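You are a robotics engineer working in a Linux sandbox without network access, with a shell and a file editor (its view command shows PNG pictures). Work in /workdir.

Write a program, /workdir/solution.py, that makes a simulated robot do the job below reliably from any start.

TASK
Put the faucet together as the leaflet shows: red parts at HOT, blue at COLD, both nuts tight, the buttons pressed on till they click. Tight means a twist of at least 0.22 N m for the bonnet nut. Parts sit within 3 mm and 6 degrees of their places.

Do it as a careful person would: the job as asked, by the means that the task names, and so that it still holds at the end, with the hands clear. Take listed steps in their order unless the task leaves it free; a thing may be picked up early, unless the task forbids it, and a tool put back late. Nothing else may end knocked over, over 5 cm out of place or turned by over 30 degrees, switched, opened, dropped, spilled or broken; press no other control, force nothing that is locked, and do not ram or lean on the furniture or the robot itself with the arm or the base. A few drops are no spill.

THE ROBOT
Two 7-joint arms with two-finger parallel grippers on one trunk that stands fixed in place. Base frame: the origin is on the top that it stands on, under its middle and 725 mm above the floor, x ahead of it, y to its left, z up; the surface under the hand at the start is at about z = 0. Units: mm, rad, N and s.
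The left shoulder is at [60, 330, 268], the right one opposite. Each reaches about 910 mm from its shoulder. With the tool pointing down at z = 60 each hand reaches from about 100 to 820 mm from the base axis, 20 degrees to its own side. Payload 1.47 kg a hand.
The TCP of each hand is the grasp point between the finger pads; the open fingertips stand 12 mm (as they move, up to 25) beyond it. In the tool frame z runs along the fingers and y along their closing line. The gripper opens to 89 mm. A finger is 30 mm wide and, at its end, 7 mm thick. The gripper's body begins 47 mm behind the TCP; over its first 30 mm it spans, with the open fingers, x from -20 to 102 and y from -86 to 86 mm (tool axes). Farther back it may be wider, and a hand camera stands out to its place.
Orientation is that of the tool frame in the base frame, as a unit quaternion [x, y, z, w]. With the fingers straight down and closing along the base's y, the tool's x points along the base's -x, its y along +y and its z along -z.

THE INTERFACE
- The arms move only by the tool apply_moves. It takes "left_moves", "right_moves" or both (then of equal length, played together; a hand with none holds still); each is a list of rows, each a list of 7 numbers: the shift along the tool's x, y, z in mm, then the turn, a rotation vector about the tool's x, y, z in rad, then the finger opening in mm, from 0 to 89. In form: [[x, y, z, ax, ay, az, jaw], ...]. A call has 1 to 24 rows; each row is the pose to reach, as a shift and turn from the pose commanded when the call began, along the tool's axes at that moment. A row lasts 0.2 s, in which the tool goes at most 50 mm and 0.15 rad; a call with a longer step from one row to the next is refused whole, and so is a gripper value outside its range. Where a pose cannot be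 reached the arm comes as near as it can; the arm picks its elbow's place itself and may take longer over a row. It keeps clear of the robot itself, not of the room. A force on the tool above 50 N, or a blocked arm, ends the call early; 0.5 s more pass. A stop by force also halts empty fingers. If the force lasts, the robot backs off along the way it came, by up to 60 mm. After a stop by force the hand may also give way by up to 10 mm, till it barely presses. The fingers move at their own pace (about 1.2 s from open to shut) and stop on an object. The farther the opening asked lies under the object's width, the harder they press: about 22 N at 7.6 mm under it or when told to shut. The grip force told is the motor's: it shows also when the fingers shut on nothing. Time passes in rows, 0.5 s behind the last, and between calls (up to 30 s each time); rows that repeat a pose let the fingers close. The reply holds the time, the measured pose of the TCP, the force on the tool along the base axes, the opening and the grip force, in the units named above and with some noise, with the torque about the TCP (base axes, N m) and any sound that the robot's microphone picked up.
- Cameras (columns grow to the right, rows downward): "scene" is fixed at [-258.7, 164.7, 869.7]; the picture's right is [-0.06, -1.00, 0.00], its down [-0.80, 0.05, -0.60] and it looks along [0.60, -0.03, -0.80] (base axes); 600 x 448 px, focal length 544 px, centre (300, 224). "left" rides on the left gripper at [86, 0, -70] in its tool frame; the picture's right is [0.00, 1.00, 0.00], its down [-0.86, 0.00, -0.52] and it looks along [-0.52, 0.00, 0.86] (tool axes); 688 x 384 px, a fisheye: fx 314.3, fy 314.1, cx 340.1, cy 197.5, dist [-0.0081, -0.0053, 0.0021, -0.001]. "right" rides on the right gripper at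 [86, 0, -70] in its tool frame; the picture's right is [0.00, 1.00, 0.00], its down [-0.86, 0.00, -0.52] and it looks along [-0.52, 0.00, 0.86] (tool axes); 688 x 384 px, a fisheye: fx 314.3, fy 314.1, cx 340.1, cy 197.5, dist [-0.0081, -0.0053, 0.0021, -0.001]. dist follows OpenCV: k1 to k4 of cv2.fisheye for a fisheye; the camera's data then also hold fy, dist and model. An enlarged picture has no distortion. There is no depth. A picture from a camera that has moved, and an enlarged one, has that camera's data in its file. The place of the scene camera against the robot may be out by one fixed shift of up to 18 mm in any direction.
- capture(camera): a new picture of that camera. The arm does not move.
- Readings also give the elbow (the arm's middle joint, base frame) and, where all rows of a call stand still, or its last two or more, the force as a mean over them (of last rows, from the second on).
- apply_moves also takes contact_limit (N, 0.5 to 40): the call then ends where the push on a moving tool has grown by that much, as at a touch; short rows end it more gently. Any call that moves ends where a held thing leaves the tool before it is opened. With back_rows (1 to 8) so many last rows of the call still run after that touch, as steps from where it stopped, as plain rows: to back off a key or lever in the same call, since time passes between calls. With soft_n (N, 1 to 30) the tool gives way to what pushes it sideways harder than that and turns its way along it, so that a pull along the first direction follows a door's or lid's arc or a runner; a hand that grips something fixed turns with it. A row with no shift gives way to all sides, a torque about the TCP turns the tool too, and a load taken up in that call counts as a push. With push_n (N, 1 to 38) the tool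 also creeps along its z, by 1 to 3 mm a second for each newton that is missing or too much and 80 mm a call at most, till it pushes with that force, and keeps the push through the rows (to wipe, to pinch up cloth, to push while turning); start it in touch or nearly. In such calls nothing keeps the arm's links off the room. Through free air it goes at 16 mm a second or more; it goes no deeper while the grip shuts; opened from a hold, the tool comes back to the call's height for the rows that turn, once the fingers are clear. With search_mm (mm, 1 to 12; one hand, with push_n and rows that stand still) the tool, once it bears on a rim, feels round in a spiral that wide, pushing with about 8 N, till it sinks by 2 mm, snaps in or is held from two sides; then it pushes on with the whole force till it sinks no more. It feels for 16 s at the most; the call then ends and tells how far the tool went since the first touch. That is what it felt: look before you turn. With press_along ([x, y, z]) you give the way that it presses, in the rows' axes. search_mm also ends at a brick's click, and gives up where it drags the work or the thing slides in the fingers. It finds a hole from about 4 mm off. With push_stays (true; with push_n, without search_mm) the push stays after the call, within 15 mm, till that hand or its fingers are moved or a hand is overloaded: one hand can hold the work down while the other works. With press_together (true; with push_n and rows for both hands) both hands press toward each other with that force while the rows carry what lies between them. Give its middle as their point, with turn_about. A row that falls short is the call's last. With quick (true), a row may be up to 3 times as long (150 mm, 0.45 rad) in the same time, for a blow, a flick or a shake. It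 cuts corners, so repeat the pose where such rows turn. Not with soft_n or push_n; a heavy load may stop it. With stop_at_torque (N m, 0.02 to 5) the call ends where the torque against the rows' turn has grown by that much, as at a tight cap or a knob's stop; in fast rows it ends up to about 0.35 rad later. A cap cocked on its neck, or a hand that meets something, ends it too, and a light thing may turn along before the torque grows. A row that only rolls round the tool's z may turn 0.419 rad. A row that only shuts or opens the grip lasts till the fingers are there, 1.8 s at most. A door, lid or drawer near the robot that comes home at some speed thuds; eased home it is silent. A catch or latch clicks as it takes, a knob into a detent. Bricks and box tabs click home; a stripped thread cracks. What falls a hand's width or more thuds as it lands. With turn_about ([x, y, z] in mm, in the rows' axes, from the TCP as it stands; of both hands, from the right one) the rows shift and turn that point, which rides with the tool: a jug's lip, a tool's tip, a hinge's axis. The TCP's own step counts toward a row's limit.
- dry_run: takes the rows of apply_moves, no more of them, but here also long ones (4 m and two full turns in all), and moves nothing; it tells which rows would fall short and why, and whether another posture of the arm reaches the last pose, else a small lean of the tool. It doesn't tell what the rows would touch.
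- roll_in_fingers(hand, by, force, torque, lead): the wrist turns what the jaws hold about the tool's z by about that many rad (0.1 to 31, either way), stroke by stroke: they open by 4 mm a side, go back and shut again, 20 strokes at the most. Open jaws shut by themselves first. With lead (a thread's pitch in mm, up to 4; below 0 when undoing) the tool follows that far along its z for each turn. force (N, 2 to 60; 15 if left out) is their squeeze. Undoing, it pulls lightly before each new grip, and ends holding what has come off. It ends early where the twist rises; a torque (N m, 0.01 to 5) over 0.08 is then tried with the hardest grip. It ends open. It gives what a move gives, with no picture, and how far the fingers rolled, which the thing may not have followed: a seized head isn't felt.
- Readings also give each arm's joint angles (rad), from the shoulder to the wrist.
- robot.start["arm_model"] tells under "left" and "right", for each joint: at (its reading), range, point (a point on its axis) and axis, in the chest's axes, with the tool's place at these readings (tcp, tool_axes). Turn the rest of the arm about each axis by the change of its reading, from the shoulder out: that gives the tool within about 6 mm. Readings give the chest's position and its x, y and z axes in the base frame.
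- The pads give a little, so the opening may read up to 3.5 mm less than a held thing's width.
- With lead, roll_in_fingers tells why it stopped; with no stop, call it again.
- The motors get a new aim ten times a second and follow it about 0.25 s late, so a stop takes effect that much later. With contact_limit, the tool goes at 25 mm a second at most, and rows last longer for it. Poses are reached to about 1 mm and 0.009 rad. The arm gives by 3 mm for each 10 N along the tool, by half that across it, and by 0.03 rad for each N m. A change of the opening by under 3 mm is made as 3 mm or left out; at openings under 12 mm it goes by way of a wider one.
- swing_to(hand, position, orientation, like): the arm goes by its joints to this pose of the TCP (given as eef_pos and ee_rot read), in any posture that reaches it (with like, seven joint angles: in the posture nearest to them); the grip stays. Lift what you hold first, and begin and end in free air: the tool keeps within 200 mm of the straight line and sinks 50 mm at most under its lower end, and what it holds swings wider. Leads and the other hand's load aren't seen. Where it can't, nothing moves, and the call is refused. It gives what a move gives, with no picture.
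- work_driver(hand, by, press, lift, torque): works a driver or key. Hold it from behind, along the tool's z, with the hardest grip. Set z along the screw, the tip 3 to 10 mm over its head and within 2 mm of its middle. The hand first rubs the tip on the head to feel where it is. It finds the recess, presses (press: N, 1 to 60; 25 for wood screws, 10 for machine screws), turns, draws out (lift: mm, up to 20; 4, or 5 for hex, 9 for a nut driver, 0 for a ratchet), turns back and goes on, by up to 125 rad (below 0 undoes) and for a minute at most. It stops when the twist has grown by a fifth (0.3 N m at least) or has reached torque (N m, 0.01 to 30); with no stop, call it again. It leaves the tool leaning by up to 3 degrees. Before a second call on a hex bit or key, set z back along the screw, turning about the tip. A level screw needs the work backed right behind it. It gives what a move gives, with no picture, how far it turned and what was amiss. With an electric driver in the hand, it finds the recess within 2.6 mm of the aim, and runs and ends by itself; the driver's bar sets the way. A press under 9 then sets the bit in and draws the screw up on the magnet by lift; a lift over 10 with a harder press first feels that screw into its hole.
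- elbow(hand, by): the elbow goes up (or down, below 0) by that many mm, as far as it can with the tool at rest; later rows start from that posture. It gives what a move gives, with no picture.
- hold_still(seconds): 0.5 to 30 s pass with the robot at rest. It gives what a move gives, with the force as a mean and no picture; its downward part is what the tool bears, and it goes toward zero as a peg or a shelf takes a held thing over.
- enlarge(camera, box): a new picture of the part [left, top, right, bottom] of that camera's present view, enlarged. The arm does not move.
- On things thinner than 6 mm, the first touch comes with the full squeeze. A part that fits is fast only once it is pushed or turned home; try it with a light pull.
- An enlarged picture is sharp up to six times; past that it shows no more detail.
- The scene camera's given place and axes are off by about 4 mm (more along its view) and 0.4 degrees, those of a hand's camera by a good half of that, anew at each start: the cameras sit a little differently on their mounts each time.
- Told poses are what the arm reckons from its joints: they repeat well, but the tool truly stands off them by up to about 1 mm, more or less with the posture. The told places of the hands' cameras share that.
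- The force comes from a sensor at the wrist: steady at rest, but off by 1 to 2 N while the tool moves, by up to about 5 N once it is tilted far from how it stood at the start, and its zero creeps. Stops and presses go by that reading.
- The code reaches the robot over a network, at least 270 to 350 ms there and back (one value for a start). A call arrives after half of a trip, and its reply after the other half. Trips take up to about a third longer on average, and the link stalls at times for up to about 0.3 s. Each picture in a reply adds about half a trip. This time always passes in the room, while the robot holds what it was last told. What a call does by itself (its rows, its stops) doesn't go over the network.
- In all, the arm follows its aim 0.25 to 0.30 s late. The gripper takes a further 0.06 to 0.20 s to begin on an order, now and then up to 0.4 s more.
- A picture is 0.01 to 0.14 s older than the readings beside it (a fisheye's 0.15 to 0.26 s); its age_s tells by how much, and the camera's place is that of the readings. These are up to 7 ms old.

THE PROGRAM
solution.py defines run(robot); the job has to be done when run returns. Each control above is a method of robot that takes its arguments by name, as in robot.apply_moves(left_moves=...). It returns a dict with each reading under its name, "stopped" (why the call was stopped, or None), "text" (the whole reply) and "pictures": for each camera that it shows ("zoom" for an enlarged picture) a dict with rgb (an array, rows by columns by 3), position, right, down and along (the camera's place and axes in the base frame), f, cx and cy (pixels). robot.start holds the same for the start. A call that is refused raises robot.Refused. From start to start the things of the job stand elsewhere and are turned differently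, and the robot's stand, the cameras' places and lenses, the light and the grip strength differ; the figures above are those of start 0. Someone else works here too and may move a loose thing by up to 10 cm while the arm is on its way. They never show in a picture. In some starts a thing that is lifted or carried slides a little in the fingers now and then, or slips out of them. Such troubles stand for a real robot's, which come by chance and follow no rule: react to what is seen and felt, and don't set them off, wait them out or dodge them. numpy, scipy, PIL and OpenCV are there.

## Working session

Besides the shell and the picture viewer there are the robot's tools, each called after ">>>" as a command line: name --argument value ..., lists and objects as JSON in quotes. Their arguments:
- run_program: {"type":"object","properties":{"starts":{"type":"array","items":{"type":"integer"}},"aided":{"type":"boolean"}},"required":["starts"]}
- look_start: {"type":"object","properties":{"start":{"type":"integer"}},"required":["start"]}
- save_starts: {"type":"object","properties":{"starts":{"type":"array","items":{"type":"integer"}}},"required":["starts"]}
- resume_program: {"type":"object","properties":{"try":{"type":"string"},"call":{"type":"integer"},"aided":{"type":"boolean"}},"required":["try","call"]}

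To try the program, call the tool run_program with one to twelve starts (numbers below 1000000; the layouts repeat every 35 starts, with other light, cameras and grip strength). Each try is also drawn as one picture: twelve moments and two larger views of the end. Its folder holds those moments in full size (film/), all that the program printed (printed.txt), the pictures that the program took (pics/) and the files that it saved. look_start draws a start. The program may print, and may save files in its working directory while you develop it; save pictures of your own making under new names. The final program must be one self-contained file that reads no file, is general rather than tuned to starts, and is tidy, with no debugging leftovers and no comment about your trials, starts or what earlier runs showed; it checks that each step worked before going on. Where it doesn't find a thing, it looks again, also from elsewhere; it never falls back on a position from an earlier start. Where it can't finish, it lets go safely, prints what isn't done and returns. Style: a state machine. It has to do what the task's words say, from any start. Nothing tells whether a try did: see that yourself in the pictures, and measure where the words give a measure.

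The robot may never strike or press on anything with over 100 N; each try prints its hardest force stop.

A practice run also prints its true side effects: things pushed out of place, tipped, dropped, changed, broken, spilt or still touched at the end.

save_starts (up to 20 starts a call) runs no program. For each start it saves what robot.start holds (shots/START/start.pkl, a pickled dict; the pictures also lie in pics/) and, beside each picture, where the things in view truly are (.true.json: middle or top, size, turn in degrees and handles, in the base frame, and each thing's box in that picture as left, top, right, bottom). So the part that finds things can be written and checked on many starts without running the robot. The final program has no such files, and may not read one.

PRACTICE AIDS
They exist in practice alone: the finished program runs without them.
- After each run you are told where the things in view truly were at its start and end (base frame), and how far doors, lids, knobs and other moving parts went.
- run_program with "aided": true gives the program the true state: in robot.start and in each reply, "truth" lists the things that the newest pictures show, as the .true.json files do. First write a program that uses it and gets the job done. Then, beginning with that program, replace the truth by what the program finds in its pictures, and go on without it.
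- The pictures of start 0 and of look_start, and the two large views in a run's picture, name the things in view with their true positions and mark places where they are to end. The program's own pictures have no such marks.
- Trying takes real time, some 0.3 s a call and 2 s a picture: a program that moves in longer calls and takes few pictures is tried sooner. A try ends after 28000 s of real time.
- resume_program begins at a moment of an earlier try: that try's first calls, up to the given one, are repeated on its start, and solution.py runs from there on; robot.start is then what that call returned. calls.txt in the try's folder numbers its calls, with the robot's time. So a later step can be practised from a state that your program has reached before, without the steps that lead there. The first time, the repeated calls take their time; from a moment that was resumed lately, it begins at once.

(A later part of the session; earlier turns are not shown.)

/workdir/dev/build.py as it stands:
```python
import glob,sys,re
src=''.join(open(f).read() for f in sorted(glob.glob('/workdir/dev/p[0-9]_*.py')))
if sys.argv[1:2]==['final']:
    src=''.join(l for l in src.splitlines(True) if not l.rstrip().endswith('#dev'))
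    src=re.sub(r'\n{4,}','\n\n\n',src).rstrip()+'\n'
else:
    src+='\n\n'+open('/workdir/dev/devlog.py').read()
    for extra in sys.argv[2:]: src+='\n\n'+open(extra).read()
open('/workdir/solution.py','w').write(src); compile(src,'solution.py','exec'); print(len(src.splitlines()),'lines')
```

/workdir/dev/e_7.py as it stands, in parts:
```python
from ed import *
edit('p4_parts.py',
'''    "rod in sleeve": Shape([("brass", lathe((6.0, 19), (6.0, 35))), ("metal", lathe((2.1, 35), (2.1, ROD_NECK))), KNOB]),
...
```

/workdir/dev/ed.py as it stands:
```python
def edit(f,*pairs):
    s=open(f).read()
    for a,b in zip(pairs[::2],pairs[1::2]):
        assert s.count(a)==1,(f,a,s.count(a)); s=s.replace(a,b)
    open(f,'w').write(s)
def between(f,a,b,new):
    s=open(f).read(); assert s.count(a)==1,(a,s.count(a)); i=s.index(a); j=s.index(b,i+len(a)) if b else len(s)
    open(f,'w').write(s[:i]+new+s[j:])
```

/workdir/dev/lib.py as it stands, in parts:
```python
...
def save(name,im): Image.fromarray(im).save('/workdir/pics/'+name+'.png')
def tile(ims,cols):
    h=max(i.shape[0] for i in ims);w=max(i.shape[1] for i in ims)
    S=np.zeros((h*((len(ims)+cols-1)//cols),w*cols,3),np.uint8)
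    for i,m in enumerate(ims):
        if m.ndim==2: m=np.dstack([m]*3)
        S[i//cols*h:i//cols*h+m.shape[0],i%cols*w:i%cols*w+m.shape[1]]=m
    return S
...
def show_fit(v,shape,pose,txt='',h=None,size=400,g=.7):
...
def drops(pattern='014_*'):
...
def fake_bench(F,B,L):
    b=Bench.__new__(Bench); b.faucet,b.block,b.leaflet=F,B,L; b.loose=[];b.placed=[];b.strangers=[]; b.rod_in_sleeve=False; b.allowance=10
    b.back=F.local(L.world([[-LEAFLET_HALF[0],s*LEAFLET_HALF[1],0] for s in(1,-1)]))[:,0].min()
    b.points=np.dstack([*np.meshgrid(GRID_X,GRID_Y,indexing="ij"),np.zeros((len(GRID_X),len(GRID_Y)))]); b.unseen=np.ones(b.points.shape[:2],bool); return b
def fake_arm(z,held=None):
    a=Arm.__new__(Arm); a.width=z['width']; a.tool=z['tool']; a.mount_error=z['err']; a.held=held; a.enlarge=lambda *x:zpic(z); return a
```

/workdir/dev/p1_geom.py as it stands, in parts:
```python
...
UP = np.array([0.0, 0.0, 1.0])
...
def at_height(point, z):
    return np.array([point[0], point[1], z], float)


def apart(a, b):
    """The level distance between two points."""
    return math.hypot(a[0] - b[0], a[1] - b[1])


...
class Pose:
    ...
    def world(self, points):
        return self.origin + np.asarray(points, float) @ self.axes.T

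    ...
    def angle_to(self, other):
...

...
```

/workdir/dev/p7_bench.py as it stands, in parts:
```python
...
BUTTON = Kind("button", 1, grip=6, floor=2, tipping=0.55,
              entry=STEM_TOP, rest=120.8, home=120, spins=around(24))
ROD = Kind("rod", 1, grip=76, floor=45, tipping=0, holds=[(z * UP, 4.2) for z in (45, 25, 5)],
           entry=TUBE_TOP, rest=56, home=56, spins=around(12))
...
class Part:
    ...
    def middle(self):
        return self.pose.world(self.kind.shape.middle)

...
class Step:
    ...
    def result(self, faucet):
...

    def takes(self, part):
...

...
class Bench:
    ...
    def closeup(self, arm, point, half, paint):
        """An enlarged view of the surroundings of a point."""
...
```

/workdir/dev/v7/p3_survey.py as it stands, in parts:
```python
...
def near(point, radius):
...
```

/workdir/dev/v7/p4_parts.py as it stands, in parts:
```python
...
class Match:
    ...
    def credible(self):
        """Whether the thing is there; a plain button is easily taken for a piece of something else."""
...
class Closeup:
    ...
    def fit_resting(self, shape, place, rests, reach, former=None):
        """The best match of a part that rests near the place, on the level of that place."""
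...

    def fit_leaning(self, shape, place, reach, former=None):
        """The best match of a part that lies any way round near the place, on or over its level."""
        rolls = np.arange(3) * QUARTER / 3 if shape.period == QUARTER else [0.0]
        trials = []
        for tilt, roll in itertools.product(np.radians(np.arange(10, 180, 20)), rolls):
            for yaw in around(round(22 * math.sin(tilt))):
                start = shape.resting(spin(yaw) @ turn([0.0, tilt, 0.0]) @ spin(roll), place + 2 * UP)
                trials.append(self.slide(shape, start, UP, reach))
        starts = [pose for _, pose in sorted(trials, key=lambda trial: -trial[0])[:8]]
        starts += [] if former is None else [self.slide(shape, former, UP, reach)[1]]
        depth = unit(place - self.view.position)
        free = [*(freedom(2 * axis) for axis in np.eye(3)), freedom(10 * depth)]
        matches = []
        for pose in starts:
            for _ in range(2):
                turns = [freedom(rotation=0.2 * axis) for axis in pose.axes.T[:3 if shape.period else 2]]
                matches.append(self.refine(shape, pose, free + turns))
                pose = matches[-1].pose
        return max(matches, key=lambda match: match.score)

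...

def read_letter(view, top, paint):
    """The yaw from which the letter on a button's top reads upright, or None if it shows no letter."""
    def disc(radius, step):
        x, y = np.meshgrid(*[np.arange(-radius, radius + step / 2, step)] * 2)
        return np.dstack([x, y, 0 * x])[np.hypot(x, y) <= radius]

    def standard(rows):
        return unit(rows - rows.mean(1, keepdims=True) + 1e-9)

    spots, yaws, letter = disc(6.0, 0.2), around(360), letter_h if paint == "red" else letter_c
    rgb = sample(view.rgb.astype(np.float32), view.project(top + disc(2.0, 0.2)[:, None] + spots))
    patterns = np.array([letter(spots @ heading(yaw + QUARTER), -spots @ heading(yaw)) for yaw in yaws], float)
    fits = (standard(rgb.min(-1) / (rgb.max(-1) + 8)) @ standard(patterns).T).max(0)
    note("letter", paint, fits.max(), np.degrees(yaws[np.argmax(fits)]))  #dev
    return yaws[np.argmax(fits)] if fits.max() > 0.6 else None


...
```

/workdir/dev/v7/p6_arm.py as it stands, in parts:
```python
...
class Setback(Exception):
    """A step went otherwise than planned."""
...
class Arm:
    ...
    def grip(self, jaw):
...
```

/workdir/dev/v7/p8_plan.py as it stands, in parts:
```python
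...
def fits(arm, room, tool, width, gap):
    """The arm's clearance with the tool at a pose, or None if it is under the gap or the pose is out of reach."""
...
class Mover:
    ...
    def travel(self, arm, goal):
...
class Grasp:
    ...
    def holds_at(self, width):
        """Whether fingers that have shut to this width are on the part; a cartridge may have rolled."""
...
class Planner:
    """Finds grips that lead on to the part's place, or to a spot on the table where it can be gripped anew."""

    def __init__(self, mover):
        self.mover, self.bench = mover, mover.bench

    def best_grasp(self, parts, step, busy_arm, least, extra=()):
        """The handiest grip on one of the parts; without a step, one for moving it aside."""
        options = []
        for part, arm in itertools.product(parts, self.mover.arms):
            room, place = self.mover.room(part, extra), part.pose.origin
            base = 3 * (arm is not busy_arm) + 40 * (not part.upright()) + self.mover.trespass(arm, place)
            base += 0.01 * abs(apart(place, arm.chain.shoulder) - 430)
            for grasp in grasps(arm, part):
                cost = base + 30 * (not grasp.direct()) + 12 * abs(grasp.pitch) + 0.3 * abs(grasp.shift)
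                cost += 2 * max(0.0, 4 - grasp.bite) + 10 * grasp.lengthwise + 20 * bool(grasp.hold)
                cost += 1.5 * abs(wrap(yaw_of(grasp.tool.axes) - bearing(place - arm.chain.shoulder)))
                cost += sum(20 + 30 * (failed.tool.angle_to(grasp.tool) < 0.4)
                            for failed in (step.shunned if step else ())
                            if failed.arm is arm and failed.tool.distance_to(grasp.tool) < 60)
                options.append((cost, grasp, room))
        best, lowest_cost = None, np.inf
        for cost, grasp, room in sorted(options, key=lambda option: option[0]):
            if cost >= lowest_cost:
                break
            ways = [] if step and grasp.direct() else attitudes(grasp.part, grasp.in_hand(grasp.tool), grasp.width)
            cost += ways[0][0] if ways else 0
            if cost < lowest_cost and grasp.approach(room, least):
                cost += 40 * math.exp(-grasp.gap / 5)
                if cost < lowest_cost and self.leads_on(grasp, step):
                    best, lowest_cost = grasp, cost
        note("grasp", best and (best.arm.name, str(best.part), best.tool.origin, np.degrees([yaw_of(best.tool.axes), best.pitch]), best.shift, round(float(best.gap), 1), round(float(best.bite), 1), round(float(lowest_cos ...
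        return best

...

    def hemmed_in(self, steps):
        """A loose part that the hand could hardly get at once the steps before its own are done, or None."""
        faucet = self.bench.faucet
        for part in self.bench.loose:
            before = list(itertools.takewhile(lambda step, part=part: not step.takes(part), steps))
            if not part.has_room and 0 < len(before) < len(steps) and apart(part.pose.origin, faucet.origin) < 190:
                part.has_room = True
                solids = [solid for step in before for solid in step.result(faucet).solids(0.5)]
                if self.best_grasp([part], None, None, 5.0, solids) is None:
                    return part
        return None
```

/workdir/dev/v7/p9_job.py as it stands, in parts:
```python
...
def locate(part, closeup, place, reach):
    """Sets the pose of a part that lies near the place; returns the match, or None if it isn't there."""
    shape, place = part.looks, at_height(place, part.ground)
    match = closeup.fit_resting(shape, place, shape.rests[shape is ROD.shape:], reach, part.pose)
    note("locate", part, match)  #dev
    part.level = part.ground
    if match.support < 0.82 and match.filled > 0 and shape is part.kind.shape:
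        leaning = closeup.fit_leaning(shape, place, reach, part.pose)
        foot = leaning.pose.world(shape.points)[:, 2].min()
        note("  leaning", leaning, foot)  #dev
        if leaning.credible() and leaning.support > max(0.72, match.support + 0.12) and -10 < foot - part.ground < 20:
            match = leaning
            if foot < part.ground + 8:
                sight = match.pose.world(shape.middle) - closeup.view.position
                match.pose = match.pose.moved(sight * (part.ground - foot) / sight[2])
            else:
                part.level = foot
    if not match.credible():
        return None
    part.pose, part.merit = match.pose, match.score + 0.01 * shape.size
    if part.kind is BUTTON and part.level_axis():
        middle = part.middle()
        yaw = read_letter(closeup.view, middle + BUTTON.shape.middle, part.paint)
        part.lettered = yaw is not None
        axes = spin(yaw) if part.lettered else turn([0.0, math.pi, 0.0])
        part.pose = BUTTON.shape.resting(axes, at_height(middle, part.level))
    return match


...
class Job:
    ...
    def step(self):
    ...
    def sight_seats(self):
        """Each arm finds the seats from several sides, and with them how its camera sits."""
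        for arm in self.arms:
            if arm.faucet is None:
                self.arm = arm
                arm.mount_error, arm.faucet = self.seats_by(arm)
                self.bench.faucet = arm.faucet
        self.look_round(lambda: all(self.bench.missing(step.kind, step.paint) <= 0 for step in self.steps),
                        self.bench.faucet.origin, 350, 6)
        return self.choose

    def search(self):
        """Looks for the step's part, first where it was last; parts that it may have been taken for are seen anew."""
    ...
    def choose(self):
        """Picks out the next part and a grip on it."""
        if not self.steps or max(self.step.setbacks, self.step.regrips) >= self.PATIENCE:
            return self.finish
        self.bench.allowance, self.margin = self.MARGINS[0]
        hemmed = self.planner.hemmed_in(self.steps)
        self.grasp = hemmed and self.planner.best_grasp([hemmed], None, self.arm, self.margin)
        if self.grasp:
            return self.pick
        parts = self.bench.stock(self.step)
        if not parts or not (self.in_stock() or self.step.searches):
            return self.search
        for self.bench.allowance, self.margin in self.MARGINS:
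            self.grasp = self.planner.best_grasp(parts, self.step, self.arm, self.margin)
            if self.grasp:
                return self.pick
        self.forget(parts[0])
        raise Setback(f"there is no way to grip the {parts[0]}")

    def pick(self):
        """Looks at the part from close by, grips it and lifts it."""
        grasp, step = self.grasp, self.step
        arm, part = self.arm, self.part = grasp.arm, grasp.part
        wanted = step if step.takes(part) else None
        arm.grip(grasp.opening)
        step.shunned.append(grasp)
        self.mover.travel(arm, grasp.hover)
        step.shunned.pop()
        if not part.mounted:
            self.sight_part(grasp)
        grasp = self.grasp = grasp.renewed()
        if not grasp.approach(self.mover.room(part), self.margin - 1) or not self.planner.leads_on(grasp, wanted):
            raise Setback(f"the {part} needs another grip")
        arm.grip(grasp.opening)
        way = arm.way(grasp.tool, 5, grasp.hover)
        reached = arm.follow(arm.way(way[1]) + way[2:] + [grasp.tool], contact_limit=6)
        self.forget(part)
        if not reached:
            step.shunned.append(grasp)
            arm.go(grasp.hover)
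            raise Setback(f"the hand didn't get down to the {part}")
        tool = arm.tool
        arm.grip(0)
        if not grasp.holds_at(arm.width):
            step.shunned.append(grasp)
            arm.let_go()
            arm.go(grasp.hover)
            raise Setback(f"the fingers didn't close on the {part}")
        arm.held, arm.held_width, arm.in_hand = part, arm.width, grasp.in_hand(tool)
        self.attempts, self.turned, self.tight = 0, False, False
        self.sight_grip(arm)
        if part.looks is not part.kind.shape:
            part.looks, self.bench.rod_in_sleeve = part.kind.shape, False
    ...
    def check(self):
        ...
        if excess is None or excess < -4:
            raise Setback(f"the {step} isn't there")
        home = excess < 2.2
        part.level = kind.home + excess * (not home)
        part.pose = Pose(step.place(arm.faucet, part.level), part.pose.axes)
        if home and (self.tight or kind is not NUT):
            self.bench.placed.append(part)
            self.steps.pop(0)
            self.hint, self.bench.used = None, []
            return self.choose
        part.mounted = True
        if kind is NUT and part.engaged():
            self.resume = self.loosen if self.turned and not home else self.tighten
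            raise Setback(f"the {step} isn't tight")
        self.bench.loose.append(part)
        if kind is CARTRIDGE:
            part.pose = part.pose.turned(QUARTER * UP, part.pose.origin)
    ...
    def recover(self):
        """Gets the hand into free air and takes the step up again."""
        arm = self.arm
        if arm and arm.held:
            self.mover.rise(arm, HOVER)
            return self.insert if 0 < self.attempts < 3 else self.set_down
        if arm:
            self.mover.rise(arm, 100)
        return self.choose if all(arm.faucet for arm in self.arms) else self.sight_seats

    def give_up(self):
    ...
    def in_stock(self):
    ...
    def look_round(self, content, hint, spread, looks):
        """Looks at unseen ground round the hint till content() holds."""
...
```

View /workdir/pics/z.png

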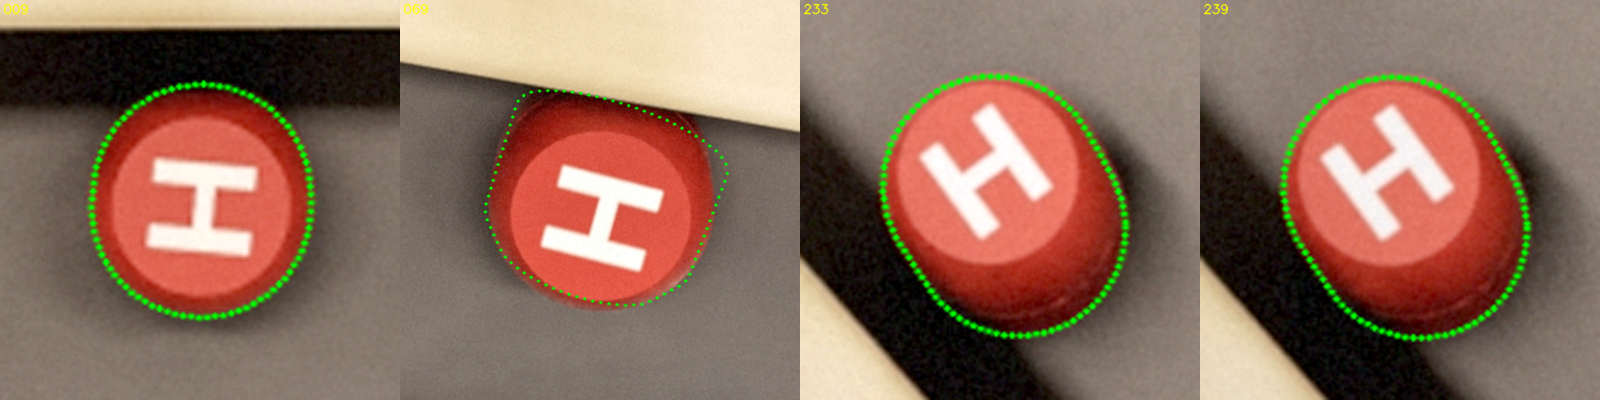

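```bash
cd /workdir/dev; cat t_fitz.py; cat ed.py; cat > t_letter.py <<'E'
from lib import *
import lib
vals=[]
def note(*a):
    if a[0]=='letter': vals.append(a[2])
read_letter.__globals__['note']=note
ims=[]
for pat in ('014_*','015_*','016_*'):
  for e in drops(pat):
    if 'button' not in e['kind'] or e['z'] is None: continue
    z=e['z']; b=fake_bench(e['F'],e['B'],e['L']); a=fake_arm(z)
    paint='red' if 'red' in str(e.get('name',''))+str(e.get('paint',''))+e['kind'] else 'blue'
    res=[]
    for paint in ('red','blue'):
        c=b.closeup(a,e['centre'],30,paint)
        m=c.fit_resting(BUTTON.shape,at_height(e['centre'],0 if e['centre'][2]<30 else 40),BUTTON.shape.rests[:1],18)
        read_letter(c.view,m.pose.world(BUTTON.shape.height*UP),paint); res.append((m.score,paint,vals[-1],m))
    s,paint,v,m=max(res,key=lambda r:r[0])
    print(e['tag'],e['centre'],e.get('tilt'),paint,'letter %.2f'%v,m)
    ims.append(show_fit(c.view,BUTTON.shape,m.pose,'%s %.2f'%(e['tag'],v),size=200))
save('z',tile(ims,8))
E
OMP_NUM_THREADS=1 timeout 500 python3 t_letter.py; grep -h "letter" /workdir/runs/0{17,18,19,20}_*/log.txt | awk '{print $(NF-1)}' | sort -n | awk '{printf "%.2f\n",$1}' | uniq -c | tr '\n' ' '
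```

```text
"""t_fitz.py run:n:kind ... : draw the resting fit"""
from t_replay import *
ims=[]
for a in sys.argv[1:]:
    run,n,kind=a.split(':')
    for b,state,z,ks in items(run):
        if z['n']==int(n):
            k=KIND[kind]; c=b.closeup(fake_arm(z),z['point'],0,ks[0][1]); pl=at_height(z['point'],0)
            m=c.fit_resting(k.shape,pl,k.shape.rests[k is ROD:],25); print(a,m,c.view.scale(pl),np.degrees(np.arccos(unit(c.view.position-pl)[2])))
            ims.append(show_fit(c.view,k.shape,m.pose,a,size=400))
save('z',tile(ims,4))
def edit(f,*pairs):
    s=open(f).read()
    for a,b in zip(pairs[::2],pairs[1::2]):
        assert s.count(a)==1,(f,a,s.count(a)); s=s.replace(a,b)
    open(f,'w').write(s)
def between(f,a,b,new):
    s=open(f).read(); assert s.count(a)==1,(a,s.count(a)); i=s.index(a); j=s.index(b,i+len(a)) if b else len(s)
    open(f,'w').write(s[:i]+new+s[j:])
36.2 button [566. 231.   6.] None red letter 0.13 [[567.8 233.3   6.1] tilt 0 yaw 0.0 sup 0.99 fill 0.89 alone 1.00]
36.4 button [ 336. -263.   10.] None blue letter 0.27 [[ 334.5 -262.8    6.2] tilt 0 yaw 0.0 sup 0.51 fill 0.29 alone 1.00]
37.6 button [ 652. -254.    6.] None blue letter 0.89 [[ 651.7 -253.4    6.1] tilt 0 yaw 0.0 sup 1.00 fill 0.84 alone 1.00]
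38.2 button [ 630. -252.   10.] None red letter 0.33 [[ 630.3 -251.     6.1] tilt 0 yaw 0.0 sup 0.50 fill 0.32 alone 1.00]
38.4 button [474. -39.   6.] None blue letter 0.38 [[474.3 -37.7   6.1] tilt 0 yaw 0.0 sup 0.97 fill 0.88 alone 0.93]
40.0 button [ 343. -205.   46.] None red letter 0.90 [[ 343.5 -204.7   46.1] tilt 0 yaw 0.0 sup 0.96 fill 0.66 alone 1.00]
40.2 button [ 410. -157.   77.] None red letter 0.20 [[ 418.  -142.8   46.1] tilt 0 yaw 0.0 sup 0.48 fill -0.90 alone 1.00]
41.3 button [ 376. -193.   62.] None red letter 0.19 [[ 390.2 -182.7   46.1] tilt 0 yaw 0.0 sup 0.52 fill -0.90 alone 1.00]
41.7 button [ 486. -175.    6.] None red letter 0.28 [[ 488.3 -174.6    6.1] tilt 0 yaw 0.0 sup 0.96 fill 0.89 alone 1.00]
43.5 button [254. -56.   6.] None blue letter 0.92 [[256.9 -56.6   6.1] tilt 0 yaw 0.0 sup 0.99 fill 0.84 alone 1.00]
45.5 button [ 630. -133.    6.] None blue letter 0.23 [[ 630.4 -132.8    6.1] tilt 0 yaw 0.0 sup 0.98 fill 0.72 alone 1.00]
47.1 button [544.  99.   6.] None red letter 0.36 [[544.1 101.3   6.1] tilt 0 yaw 0.0 sup 1.00 fill 0.91 alone 1.00]
48.6 button [411.  85.  62.] None blue letter 0.24 [[435.3  85.8  46.1] tilt 0 yaw 0.0 sup 0.72 fill -0.91 alone 1.00]
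51.0 button [ 335. -159.   86.] None blue letter 0.30 [[ 352.8 -145.1   46.1] tilt 0 yaw 0.0 sup 0.48 fill -0.91 alone 1.00]
51.1 button [ 737. -509.   10.] None blue letter 0.30 [[ 742.8 -512.5    6.1] tilt 0 yaw 0.0 sup 0.64 fill 0.71 alone 1.00]
      1 0.04       1 0.17       2 0.18       1 0.19       2 0.24       2 0.26       1 0.30       1 0.42       1 0.50       1 0.52       2 0.56       1 0.61       1 0.62       1 0.63       2 0.64       1 0.65       2 0.66       1 0.68       1 0.72       1 0.74       1 0.75       1 0.76       1 0.77       1 0.78       1 0.80       2 0.81       3 0.82       1 0.83       4 0.84       2 0.85       8 0.86      11 0.87      22 0.88      39 0.89      64 0.90      74 0.91      38 0.92      26 0.93      15 0.94       6 0.95       1 0.96 
```

View /workdir/pics/z.png

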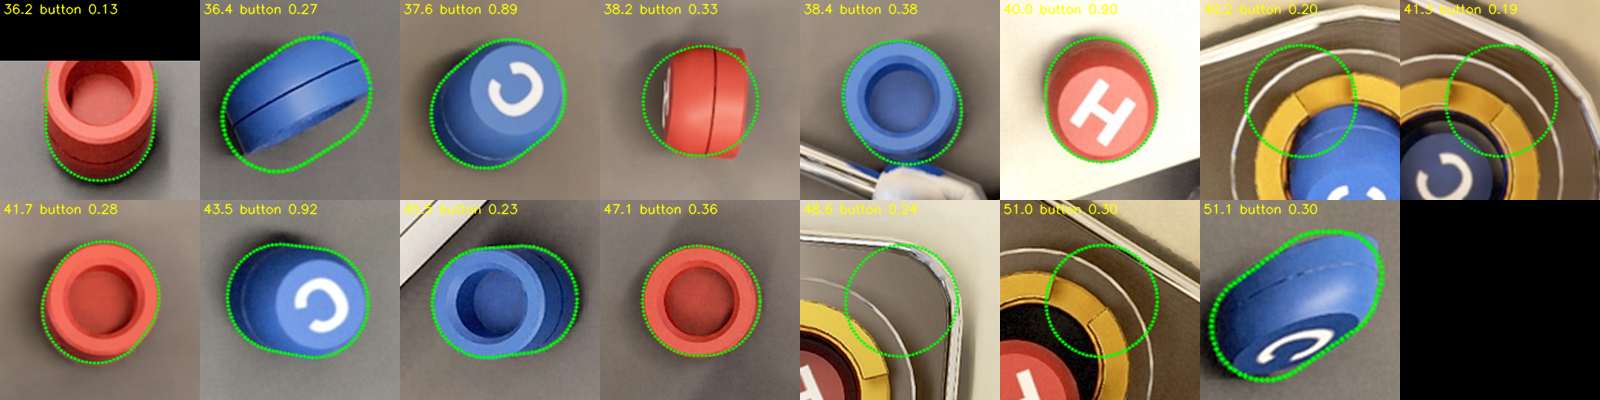

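```bash
cd /workdir/dev; cat ../runs/0{08,09,10,11,12,13,19,20,21}_*/printed.txt 2>/dev/null | grep -a "^Setback" | sed 's/red \|blue //; s/[0-9.]* mm//' | sort | uniq -c | sort -rn | head -30; grep -n "shunned\|shuns\|has_room" p*.py t_*.py x_inject.py devlog.py; cat x_inject.py | head -80
```

```text
     52 Setback: 99.8 is not a number from 0 to 89.
     33 Setback: there is no clear way for the right arm.
     26 Setback: there is no way to grip the cartridge.
     23 Setback: the nut at HOT didn't get tight.
     18 Setback: the right arm can't swing there: it found no way there; nothing moved.
     14 Setback: there is no way to grip the button.
     14 Setback: there is no place to set the nut down.
     14 Setback: the cartridge is no longer where it was.
     14 Setback: 89.2 is not a number from 0 to 89.
     13 Setback: the handle is no longer where it was.
     10 Setback: injected drop of the cartridge.
      8 Setback: there is no clear way for the left arm.
      7 Setback: there is no way to grip the rod.
      7 Setback: the fingers didn't close on the rod.
      7 Setback: injected drop of the rod.
      7 Setback: injected drop of the handle.
      6 Setback: the nut lies otherwise than it seemed.
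      5 Setback: the nut at HOT isn't tight.
      5 Setback: the fingers didn't close on the nut.
      5 Setback: the cartridge left the fingers.
      4 Setback: the rod has missed its tube.
      4 Setback: the nut left the fingers.
      4 Setback: the handle left the fingers.
      3 Setback: the rod needs another grip.
      3 Setback: the hand didn't get down to the rod.
      3 Setback: the fingers didn't close on the button.
      3 Setback: injected drop of the nut.
      3 Setback: injected drop of the button.
      2 Setback: the rod is no longer where it was.
      2 Setback: the rod at the middle isn't there.
p7_bench.py:44:        self.lettered = self.has_room = self.mounted = self.doubted = False
p7_bench.py:80:        self.setbacks, self.searches, self.regrips, self.shunned = 0, 0, 0, []
p7_bench.py:94:    def shuns(self, part):
p7_bench.py:96:        return any(grasp.part is not part and apart(grasp.part.middle(), part.middle()) < 8 for grasp in self.shunned)
p8_plan.py:361:                            for failed in (step.shunned if step else ())
p8_plan.py:423:            if not part.has_room and 0 < len(before) < len(steps) and apart(part.pose.origin, faucet.origin) < 190:
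p8_plan.py:424:                part.has_room = True
p9_job.py:179:        step.shunned.append(grasp)
p9_job.py:181:        step.shunned.pop()
p9_job.py:192:            step.shunned.append(grasp)
p9_job.py:198:            step.shunned.append(grasp)
p9_job.py:450:                self.step.shunned.append(grasp)
p9_job.py:452:        elif not self.step.shuns(part):
p9_job.py:453:            self.step.shunned.append(grasp)
DROPS = 2
_insert, _tighten, _line_up = Job.insert, Job.tighten, Job.line_up
def _rng(job):
    if not hasattr(job, "rng"):
        job.rng = np.random.default_rng(1 + int(abs(job.bench.block.origin[0]) * 70 + abs(job.bench.block.origin[1]) * 10))
        job.drop_plan = set(job.rng.choice(9, DROPS, replace=False, p=np.array([1] * 8 + [2]) / 10).tolist())
        job.rod_miss = job.rng.uniform() < 0.4; job.nut_redo = job.rng.uniform() < 0.9
        note("INJECT", job.drop_plan, job.rod_miss, job.nut_redo)
    return job.rng
def insert(self):
    rng = _rng(self); idx = 9 - len(self.steps); arm = self.arm
    if idx in self.drop_plan and self.attempts == 0:
        self.drop_plan.remove(idx)
        goal = self.planner.placing(arm, arm.held, arm.in_hand, arm.width, self.step)
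        if goal is not None:
            hover = goal.carrying(arm.in_hand.inverse()).moved((HOVER - self.step.kind.rest) * UP)
            f = rng.uniform(0.05, 1); here = arm.aim.origin
            g = Pose(at_height(here + f * (hover.origin - here), hover.origin[2] + rng.uniform(0, 15)), hover.axes if f > .5 else arm.aim.axes)
            if self.mover.reach(arm, g):
                part = arm.held; arm.held = None; arm.jaw = min(89., arm.width + 12)
                d = unit(at_height(hover.origin - here, 0) + 1e-3) * rng.uniform(0, 25)
                arm.follow([g.moved(d * k) for k in (-1, -1, -.5, .5, 1.5)])
                arm.grip(0); note("INJECTED DROP", part, g.origin, f)
                raise Dropped("injected drop of the %s" % part)
    return _insert(self)
def line_up(self, arm):
    tool = _line_up(self, arm)
    if self.step.kind is ROD and self.rod_miss and self.attempts == 1:
        note("INJECTED MISS"); return tool.moved(10 * heading(arm.faucet.yaw + math.pi * 0.9))
    return tool
def tighten(self):
    if self.nut_redo and self.rng.uniform() < 0.6:
        self.nut_redo = False; note("INJECTED STUCK")
        self.resume, self.turned, self.tight = self.check, True, True
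        self.arm.push(4, rows=2); self.arm.screw(float(self.rng.uniform(1, 6)))
        return self.check
    r = _tighten(self)
    if self.nut_redo: self.nut_redo = self.tight = False; note("INJECTED SLACK")
    return r
Job.insert, Job.line_up, Job.tighten = insert, line_up, tighten
```

```bash
cd /workdir/dev; python3 - <<'E'
from ed import *
edit('p4_parts.py',
'''def read_letter(view, top, paint):
    """The yaw from which the letter on a button's top reads upright, or None if it shows no letter."""''',
'''def read_letter(view, top, paint, least=0.6):
    """The yaw from which the letter on a button's top reads upright, or None if none shows at least that well."""''',
'if fits.max() > 0.6 else None','if fits.max() > least else None',
'''    def fit_leaning(self, shape''','''    def fit_lettered(self, shape, place, reach, paint):
        """The match of a button that stands with its letter plainly on top, or None."""
        match = self.fit_resting(shape, place, shape.rests[:1], reach)
        legible = read_letter(self.view, match.pose.world(shape.height * UP), paint, least=0.8) is not None
        return match if legible and match.credible() else None

    def fit_leaning(self, shape''')
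edit('p7_bench.py',
'self.setbacks, self.searches, self.regrips, self.shunned = 0, 0, 0, []','self.setbacks = self.searches = self.regrips = 0',
'''
    def shuns(self, part):
        """Whether an earlier go at this spot has failed, and the part has been found there anew since."""
        return any(grasp.part is not part and apart(grasp.part.middle(), part.middle()) < 8 for grasp in self.shunned)
''','')
edit('p8_plan.py',
'''    """Finds grips that lead on to the part's place, or to a spot on the table where it can be gripped anew."""

    def __init__(self, mover):
        self.mover, self.bench = mover, mover.bench
''','''    """Finds grips that lead on to the part's place, or to a spot on the table where it can be gripped anew.

    Shunned are the grips that have failed in the present step."""

    def __init__(self, mover):
        self.mover, self.bench, self.shunned = mover, mover.bench, []

    def shuns(self, part):
        """Whether an earlier go at this spot has failed, and the part has been found there anew since."""
        return any(grasp.part is not part and apart(grasp.part.middle(), part.middle()) < 8 for grasp in self.shunned)
''',
'''                cost += sum(20 + 30 * (failed.tool.angle_to(grasp.tool) < 0.4)
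                            for failed in (step.shunned if step else ())
''','''                cost += sum(20 + 30 * (failed.tool.angle_to(grasp.tool) < 0.4) for failed in self.shunned
''')
between('p8_plan.py','    def hemmed_in(self, steps):',None,'''    def clearing_grasp(self, steps, busy_arm, least):
        """A grip on a part that the hand could hardly get at once the steps before its own are done, or None."""
        faucet = self.bench.faucet
        for part in self.bench.loose:
            before = list(itertools.takewhile(lambda step, part=part: not step.takes(part), steps))
            if not part.has_room and 0 < len(before) < len(steps) and apart(part.pose.origin, faucet.origin) < 190:
                solids = [solid for step in before for solid in step.result(faucet).solids(0.5)]
                part.has_room = self.best_grasp([part], None, None, 5.0, solids) is not None
                if not part.has_room and (grasp := self.best_grasp([part], None, busy_arm, least)):
                    return grasp
        return None

''')
edit('p9_job.py',
'''    match = closeup.fit_resting(shape, place, shape.rests[shape is ROD.shape:], reach, part.pose)
    note("locate", part, match)  #dev
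    part.level = part.ground
    if match.support < 0.82 and match.filled > 0 and shape is part.kind.shape:''',
'''    lettered = part.kind is BUTTON and closeup.fit_lettered(shape, place, reach, part.paint)
    match = lettered or closeup.fit_resting(shape, place, shape.rests[shape is ROD.shape:], reach, part.pose)
    note("locate", part, match)  #dev
    part.level = part.ground
    if match.support < 0.82 and match.filled > 0 and shape is part.kind.shape and not lettered:''',
'''                self.bench.faucet = arm.faucet
        self.look_round(lambda''','''                self.bench.faucet = arm.faucet
        return self.count_parts

    def count_parts(self):
        """Looks for the parts that haven't been seen, also for those of later steps."""
        self.look_round(lambda''',
'''        hemmed = self.planner.hemmed_in(self.steps)
        self.grasp = hemmed and self.planner.best_grasp([hemmed], None, self.arm, self.margin)
        if self.grasp:
            return self.pick
''','''        if self.step.setbacks + self.step.regrips < self.PATIENCE / 2:
            self.grasp = self.planner.clearing_grasp(self.steps, self.arm, self.margin)
            if self.grasp:
                return self.pick
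''',
'''        """Picks out the next part and a grip on it."""''','''        """Picks out the next part and a grip on it; one that later would be hard to get at is moved aside first."""''',
'''        grasp, step = self.grasp, self.step
        arm, part = self.arm, self.part = grasp.arm, grasp.part
        wanted = step if step.takes(part) else None
        arm.grip(grasp.opening)
        step.shunned.append(grasp)
        self.mover.travel(arm, grasp.hover)
        step.shunned.pop()
''','''        grasp, shunned = self.grasp, self.planner.shunned
        arm, part = self.arm, self.part = grasp.arm, grasp.part
        wanted = self.step if self.step.takes(part) else None
        arm.grip(grasp.opening)
        shunned.append(grasp)
        self.mover.travel(arm, grasp.hover)
        shunned.pop()
''',
'''        if not reached:
            step.shunned.append(grasp)''','''        if not reached:
            shunned.append(grasp)''',
'''        if not grasp.holds_at(arm.width):
            step.shunned.append(grasp)''','''        if not grasp.holds_at(arm.width):
            shunned.append(grasp)''',
'''            self.hint, self.bench.used = None, []''','''            self.hint, self.bench.used, self.planner.shunned = None, [], []''',
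'''                self.step.shunned.append(grasp)
                raise Setback(f"the {part} lies''','''                self.planner.shunned.append(grasp)
                raise Setback(f"the {part} lies''',
'''        elif not self.step.shuns(part):
            self.step.shunned.append(grasp)''','''        elif not self.planner.shuns(part):
            self.planner.shunned.append(grasp)''',
'''        return self.choose if all(arm.faucet for arm in self.arms) else self.sight_seats
''','''        if not all(arm.faucet for arm in self.arms):
            return self.sight_seats
        if self.part is None or self.step.takes(self.part) or self.part in self.bench.loose + self.bench.placed:
            return self.choose
        self.bench.unseen |= self.bench.open_ground & near(self.hint, 150)
        self.part = None
        return self.count_parts
''')
E
grep -n "self.hint" p9_job.py
```

```text
89:        self.arm = self.part = self.grasp = self.margin = self.hint = self.resume = None
150:        hint = bench.faucet.origin if self.hint is None else self.hint
308:        self.resume, self.hint = None, step.place(arm.faucet, 0)
317:            self.hint, self.bench.used, self.planner.shunned = None, [], []
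338:            self.hint, arm.held, arm.heard = arm.tool.carrying(arm.in_hand).origin, None, ""
339:            if step.takes(self.part) and apart(self.hint, step.place(arm.faucet, 0)) < 10:
355:        self.bench.unseen |= self.bench.open_ground & near(self.hint, 150)
396:        self.hint = part.middle()
```

```bash
cd /workdir/dev; python3 - <<'E'
from ed import *
edit('p9_job.py',
'''        if self.part is None or self.step.takes(self.part) or self.part in self.bench.loose + self.bench.placed:
            return self.choose
        self.bench.unseen |= self.bench.open_ground & near(self.hint, 150)
        self.part = None
        return self.count_parts
''','''        if self.hint is not None:
            self.bench.unseen |= self.bench.open_ground & near(self.hint, 150)
        return self.count_parts if self.in_stock() else self.choose
''')
E
grep -n "hemmed\|shunned\|\.shuns" t_*.py x_*.py devlog.py; OMP_NUM_THREADS=1 timeout 300 python3 t_28b.py | grep -v "  rest"; (OMP_NUM_THREADS=1 timeout 550 python3 t_plan.py 28 20 21 22 23 24 25 26 27 29 30 31 &  OMP_NUM_THREADS=1 timeout 550 python3 t_plan.py 0 1 2 3 4 5 6 7 8 9 10 11 12 13 14 15 16 17 18 19; wait) | grep -v "put together"
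```

```text
009
    letter red 0.906072104133273 85.0
    locate red button [[396.9 166.9   6.1] tilt 0 yaw 0.0 sup 0.98 fill 0.90 alone 1.00]
    letter red 0.906072104133273 85.0
[[396.9 166.9   6.1] tilt 0 yaw 0.0 sup 0.98 fill 0.90 alone 1.00] 0.0 True
069
    letter red 0.9337296033350999 85.0
    locate red button [[398.4 162.9   6.2] tilt 0 yaw 0.0 sup 0.90 fill 0.71 alone 1.00]
    letter red 0.9337296033350999 85.0
[[398.4 162.9   6.2] tilt 0 yaw 0.0 sup 0.90 fill 0.71 alone 1.00] 0.0 True
233
    letter red 0.9127719654140184 84.0
    locate red button [[394.8 166.4   6.1] tilt 0 yaw 0.0 sup 0.88 fill 0.88 alone 1.00]
    letter red 0.9127719654140184 84.0
[[394.8 166.4   6.1] tilt 0 yaw 0.0 sup 0.88 fill 0.88 alone 1.00] 0.0 True
239
    letter red 0.9111778526757461 84.0
    locate red button [[394.8 166.5   6.1] tilt 0 yaw 0.0 sup 0.92 fill 0.88 alone 1.00]
    letter red 0.9111778526757461 84.0
[[394.8 166.5   6.1] tilt 0 yaw 0.0 sup 0.92 fill 0.88 alone 1.00] 0.0 True
28 Rb p8 s-7(7) Lc(23) Rc(26) Rn(36) Rn(32) Rh(63) Rh(75) Rb(22) Rb(33) Lr(25) sim 473 swings 53 cpu 9 
20 Rc(42) Rc(11) Rn(42) Ln(61) Rh(107) Rh(74) Rb(10) Rb(60) Lr(25) sim 436 swings 45 cpu 8 
21 Lc(96) Lc(16) Ln(16) Rn(16) Lh(11) Lh(3) Rb(29) Lb(33) Lr(25) sim 449 swings 47 cpu 18 
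22 Lc(107) Lc(30) Ln(21) Ln p-30 s-11(24) Ln(64) Lh(22) Lh p-30 s0(32) Lh(40) Lb(22) Rb(14) Lr(25) sim 493 swings 54 cpu 10 
23 Lc(32) Lc(5) Ln(28) Ln(36) Lh(25) Rh(34) Rb(42) Rb(60) Lr(25) sim 453 swings 47 cpu 9 
24 Rc(20) Rc(33) Rn(26) Rn(68) Rh(17) Rh p30 s0(17) Rh(56) Rb(22) Rb(91) Lr(25) sim 462 swings 47 cpu 12 
25 Rc(22) Rc(29) Rn(69) Rn(2) Rh(50) Rh(41) Rb(64) Rb(85) Rr(25) sim 441 swings 43 cpu 8 
26 Lc(107) Lc(28) Ln(27) Rn(29) Lh(23) Lh(62) Lb(38) Lb(23) Lr(25) sim 447 swings 47 cpu 8 
27 Lc(43) Rc(28) Rn(54) Rn(69) Rh(63) Rh(25) Rb(29) Rb(28) Rr(25) sim 439 swings 44 cpu 8 
29 Rc(5) Rc(38) Rn(93) Rn(35) Rh(21) Rh(26) Rb(33) Rb(29) Rr(25) sim 440 swings 44 cpu 7 
30 Rc(74) Rc(17) Rn(18) Rn p-8 s11(12) Rn(20) Rh(17) Rh(46) Rb(35) Rb(43) Lr(25) sim 457 swings 48 cpu 12 
Setback: there is no clear way for the left arm.
31 Rc(36) Lc(92) Ln(24) Ln(18) Lh(16) Lh(9) Lb(8) Lb(30) Lr(25) sim 332 swings 45 cpu 33 
0 Rc(25) Lc p-15 s0(17) Lc(92) Ln(44) Ln(16) Lh p8 s-11(8) Lh(107) Rh p30 s0(11) Rh(39) Lb(64) Lb(14) Lr(25) sim 509 swings 55 cpu 10 
1 Rc(3) Rc(44) Rn(24) Rn(16) Rh(8) Rh(2) Rb(2) Rb(27) Lr(25) sim 436 swings 44 cpu 9 
2 Rb p8 s0(8) Rc(24) Rc(36) Rn(69) Rn(35) Rh(86) Rh(21) Rb(64) Rb(20) Rr(25) sim 462 swings 49 cpu 10 
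3 Rc(10) Lc(40) Rn(24) Rn(88) Rh(34) Rh p-15 s0(20) Rh(62) Rb(15) Rb(102) Rr(25) sim 461 swings 48 cpu 8 
4 Rc(26) Rc(47) Rn(102) Rn(95) Rh(33) Rh p-15 s0(25) Rh(53) Rb(41) Rb(42) Rr(25) sim 452 swings 47 cpu 12 
5 Rc(6) Lc(25) Rn(71) Rn(25) Rh(28) Rh(8) Rb(38) Rb(95) Rr(25) sim 453 swings 48 cpu 8 
6 Lc(5) Lc(32) Rn(27) Ln(2) Rh(27) Rh(26) Rb(9) Rb(105) Rr(25) sim 450 swings 46 cpu 11 
7 Rc(30) Rc(40) Rn(5) Ln(5) Lh(51) Rh(55) Lb(83) Lb(19) Lr(25) sim 453 swings 45 cpu 9 
8 Lc(78) Lc(54) Ln(21) Ln p-8 s11(8) Ln(67) Lh(23) Lh(55) Lb(21) Lb(96) Lr(25) sim 465 swings 49 cpu 10 
9 Lc(43) Lc(30) Ln(5) Rn p-30 s-7(6) Rn(38) Rh(17) Rh(10) Rb(11) Rb(26) Lr(25) sim 468 swings 53 cpu 11 
10 Lc(35) Lc(5) Rn(31) Rn(41) Rh(29) Rh(9) Rb(29) Rb(82) Rr(25) sim 436 swings 45 cpu 8 
11 Lc(83) Lc(20) Ln(31) Ln(29) Lh(13) Lh p8 s0(10) Lh(61) Lb(23) Lb(71) Lr(25) sim 454 swings 47 cpu 8 
12 Rc(35) Lc(5) Rn(70) Rn(82) Rh(24) Rh p30 s0(57) Rh(67) Rb(34) Lb(53) Lr(25) sim 453 swings 48 cpu 8 
13 Lc(26) Lc(20) Ln(21) Rn(23) Rh(16) Rh(4) Rb(11) Rb(32) Lr(25) sim 448 swings 46 cpu 8 
14 Rc(31) Rc(41) Rn(40) Rn(52) Rh(93) Rh p8 s0(21) Rh(91) Rb(23) Rb(71) Rr(25) sim 449 swings 45 cpu 8 
15 Lc(22) Lc(94) Ln(26) Rn(38) Rh(27) Rh(57) Rb(24) Lb(95) Lr(25) sim 443 swings 47 cpu 9 
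16 Rb p0 s7(5) Rc(44) Rc(7) Rn(44) Rn(81) Rh(103) Rh p-30 s0(12) Rh(63) Rb(86) Rb(82) Rr(25) sim 474 swings 47 cpu 10 
17 Rc(45) Rc(26) Rn(9) Rn(36) Rh(35) Rh(44) Rb(26) Rb(70) Lr(25) sim 440 swings 45 cpu 8 
18 Lc(30) Lc(20) Ln(14) Ln(5) Lh(63) Rh(32) Rb(15) Rb(31) Lr(25) sim 461 swings 47 cpu 12 
19 Lc(34) Lc(17) Ln(18) Ln p-30 s-11(15) Ln(70) Lh(38) Lh p8 s-11(9) Lh(40) Lb(46) Lb(38) Lr(25) sim 477 swings 48 cpu 10 
```

```bash
cd /workdir/dev; (OMP_NUM_THREADS=1 timeout 500 python3 t_mdrop.py 0 2 | tail -2 & OMP_NUM_THREADS=1 timeout 500 python3 t_mdrop.py 1 2 | tail -2; wait); python3 build.py dev; awk 'length>120 && !/#dev/' p*.py | head
```

```text
54.3 cartridge  OK   [ 55. 150.  34.] t0 Rc(16) cpu 5 
54.5 handle     OK   [-109.  166.   12.] t180 Rh p-20 s0(20) ->t90 Lh p-25 s6(24) ->t0 Lh(65) cpu 8 
54.4 nut        OK   [173.  -2.   7.] t180 Ln p-20 s0(34) ->t90 Ln p-5 s6(83) ->t0 Ln(102) cpu 8 
54.6 nut        OK   [ 92. 367.   7.] t180 Rn p-20 s0(26) ->t90 Ln p-5 s6(56) ->t0 Ln(70) cpu 9 
2408 lines
```

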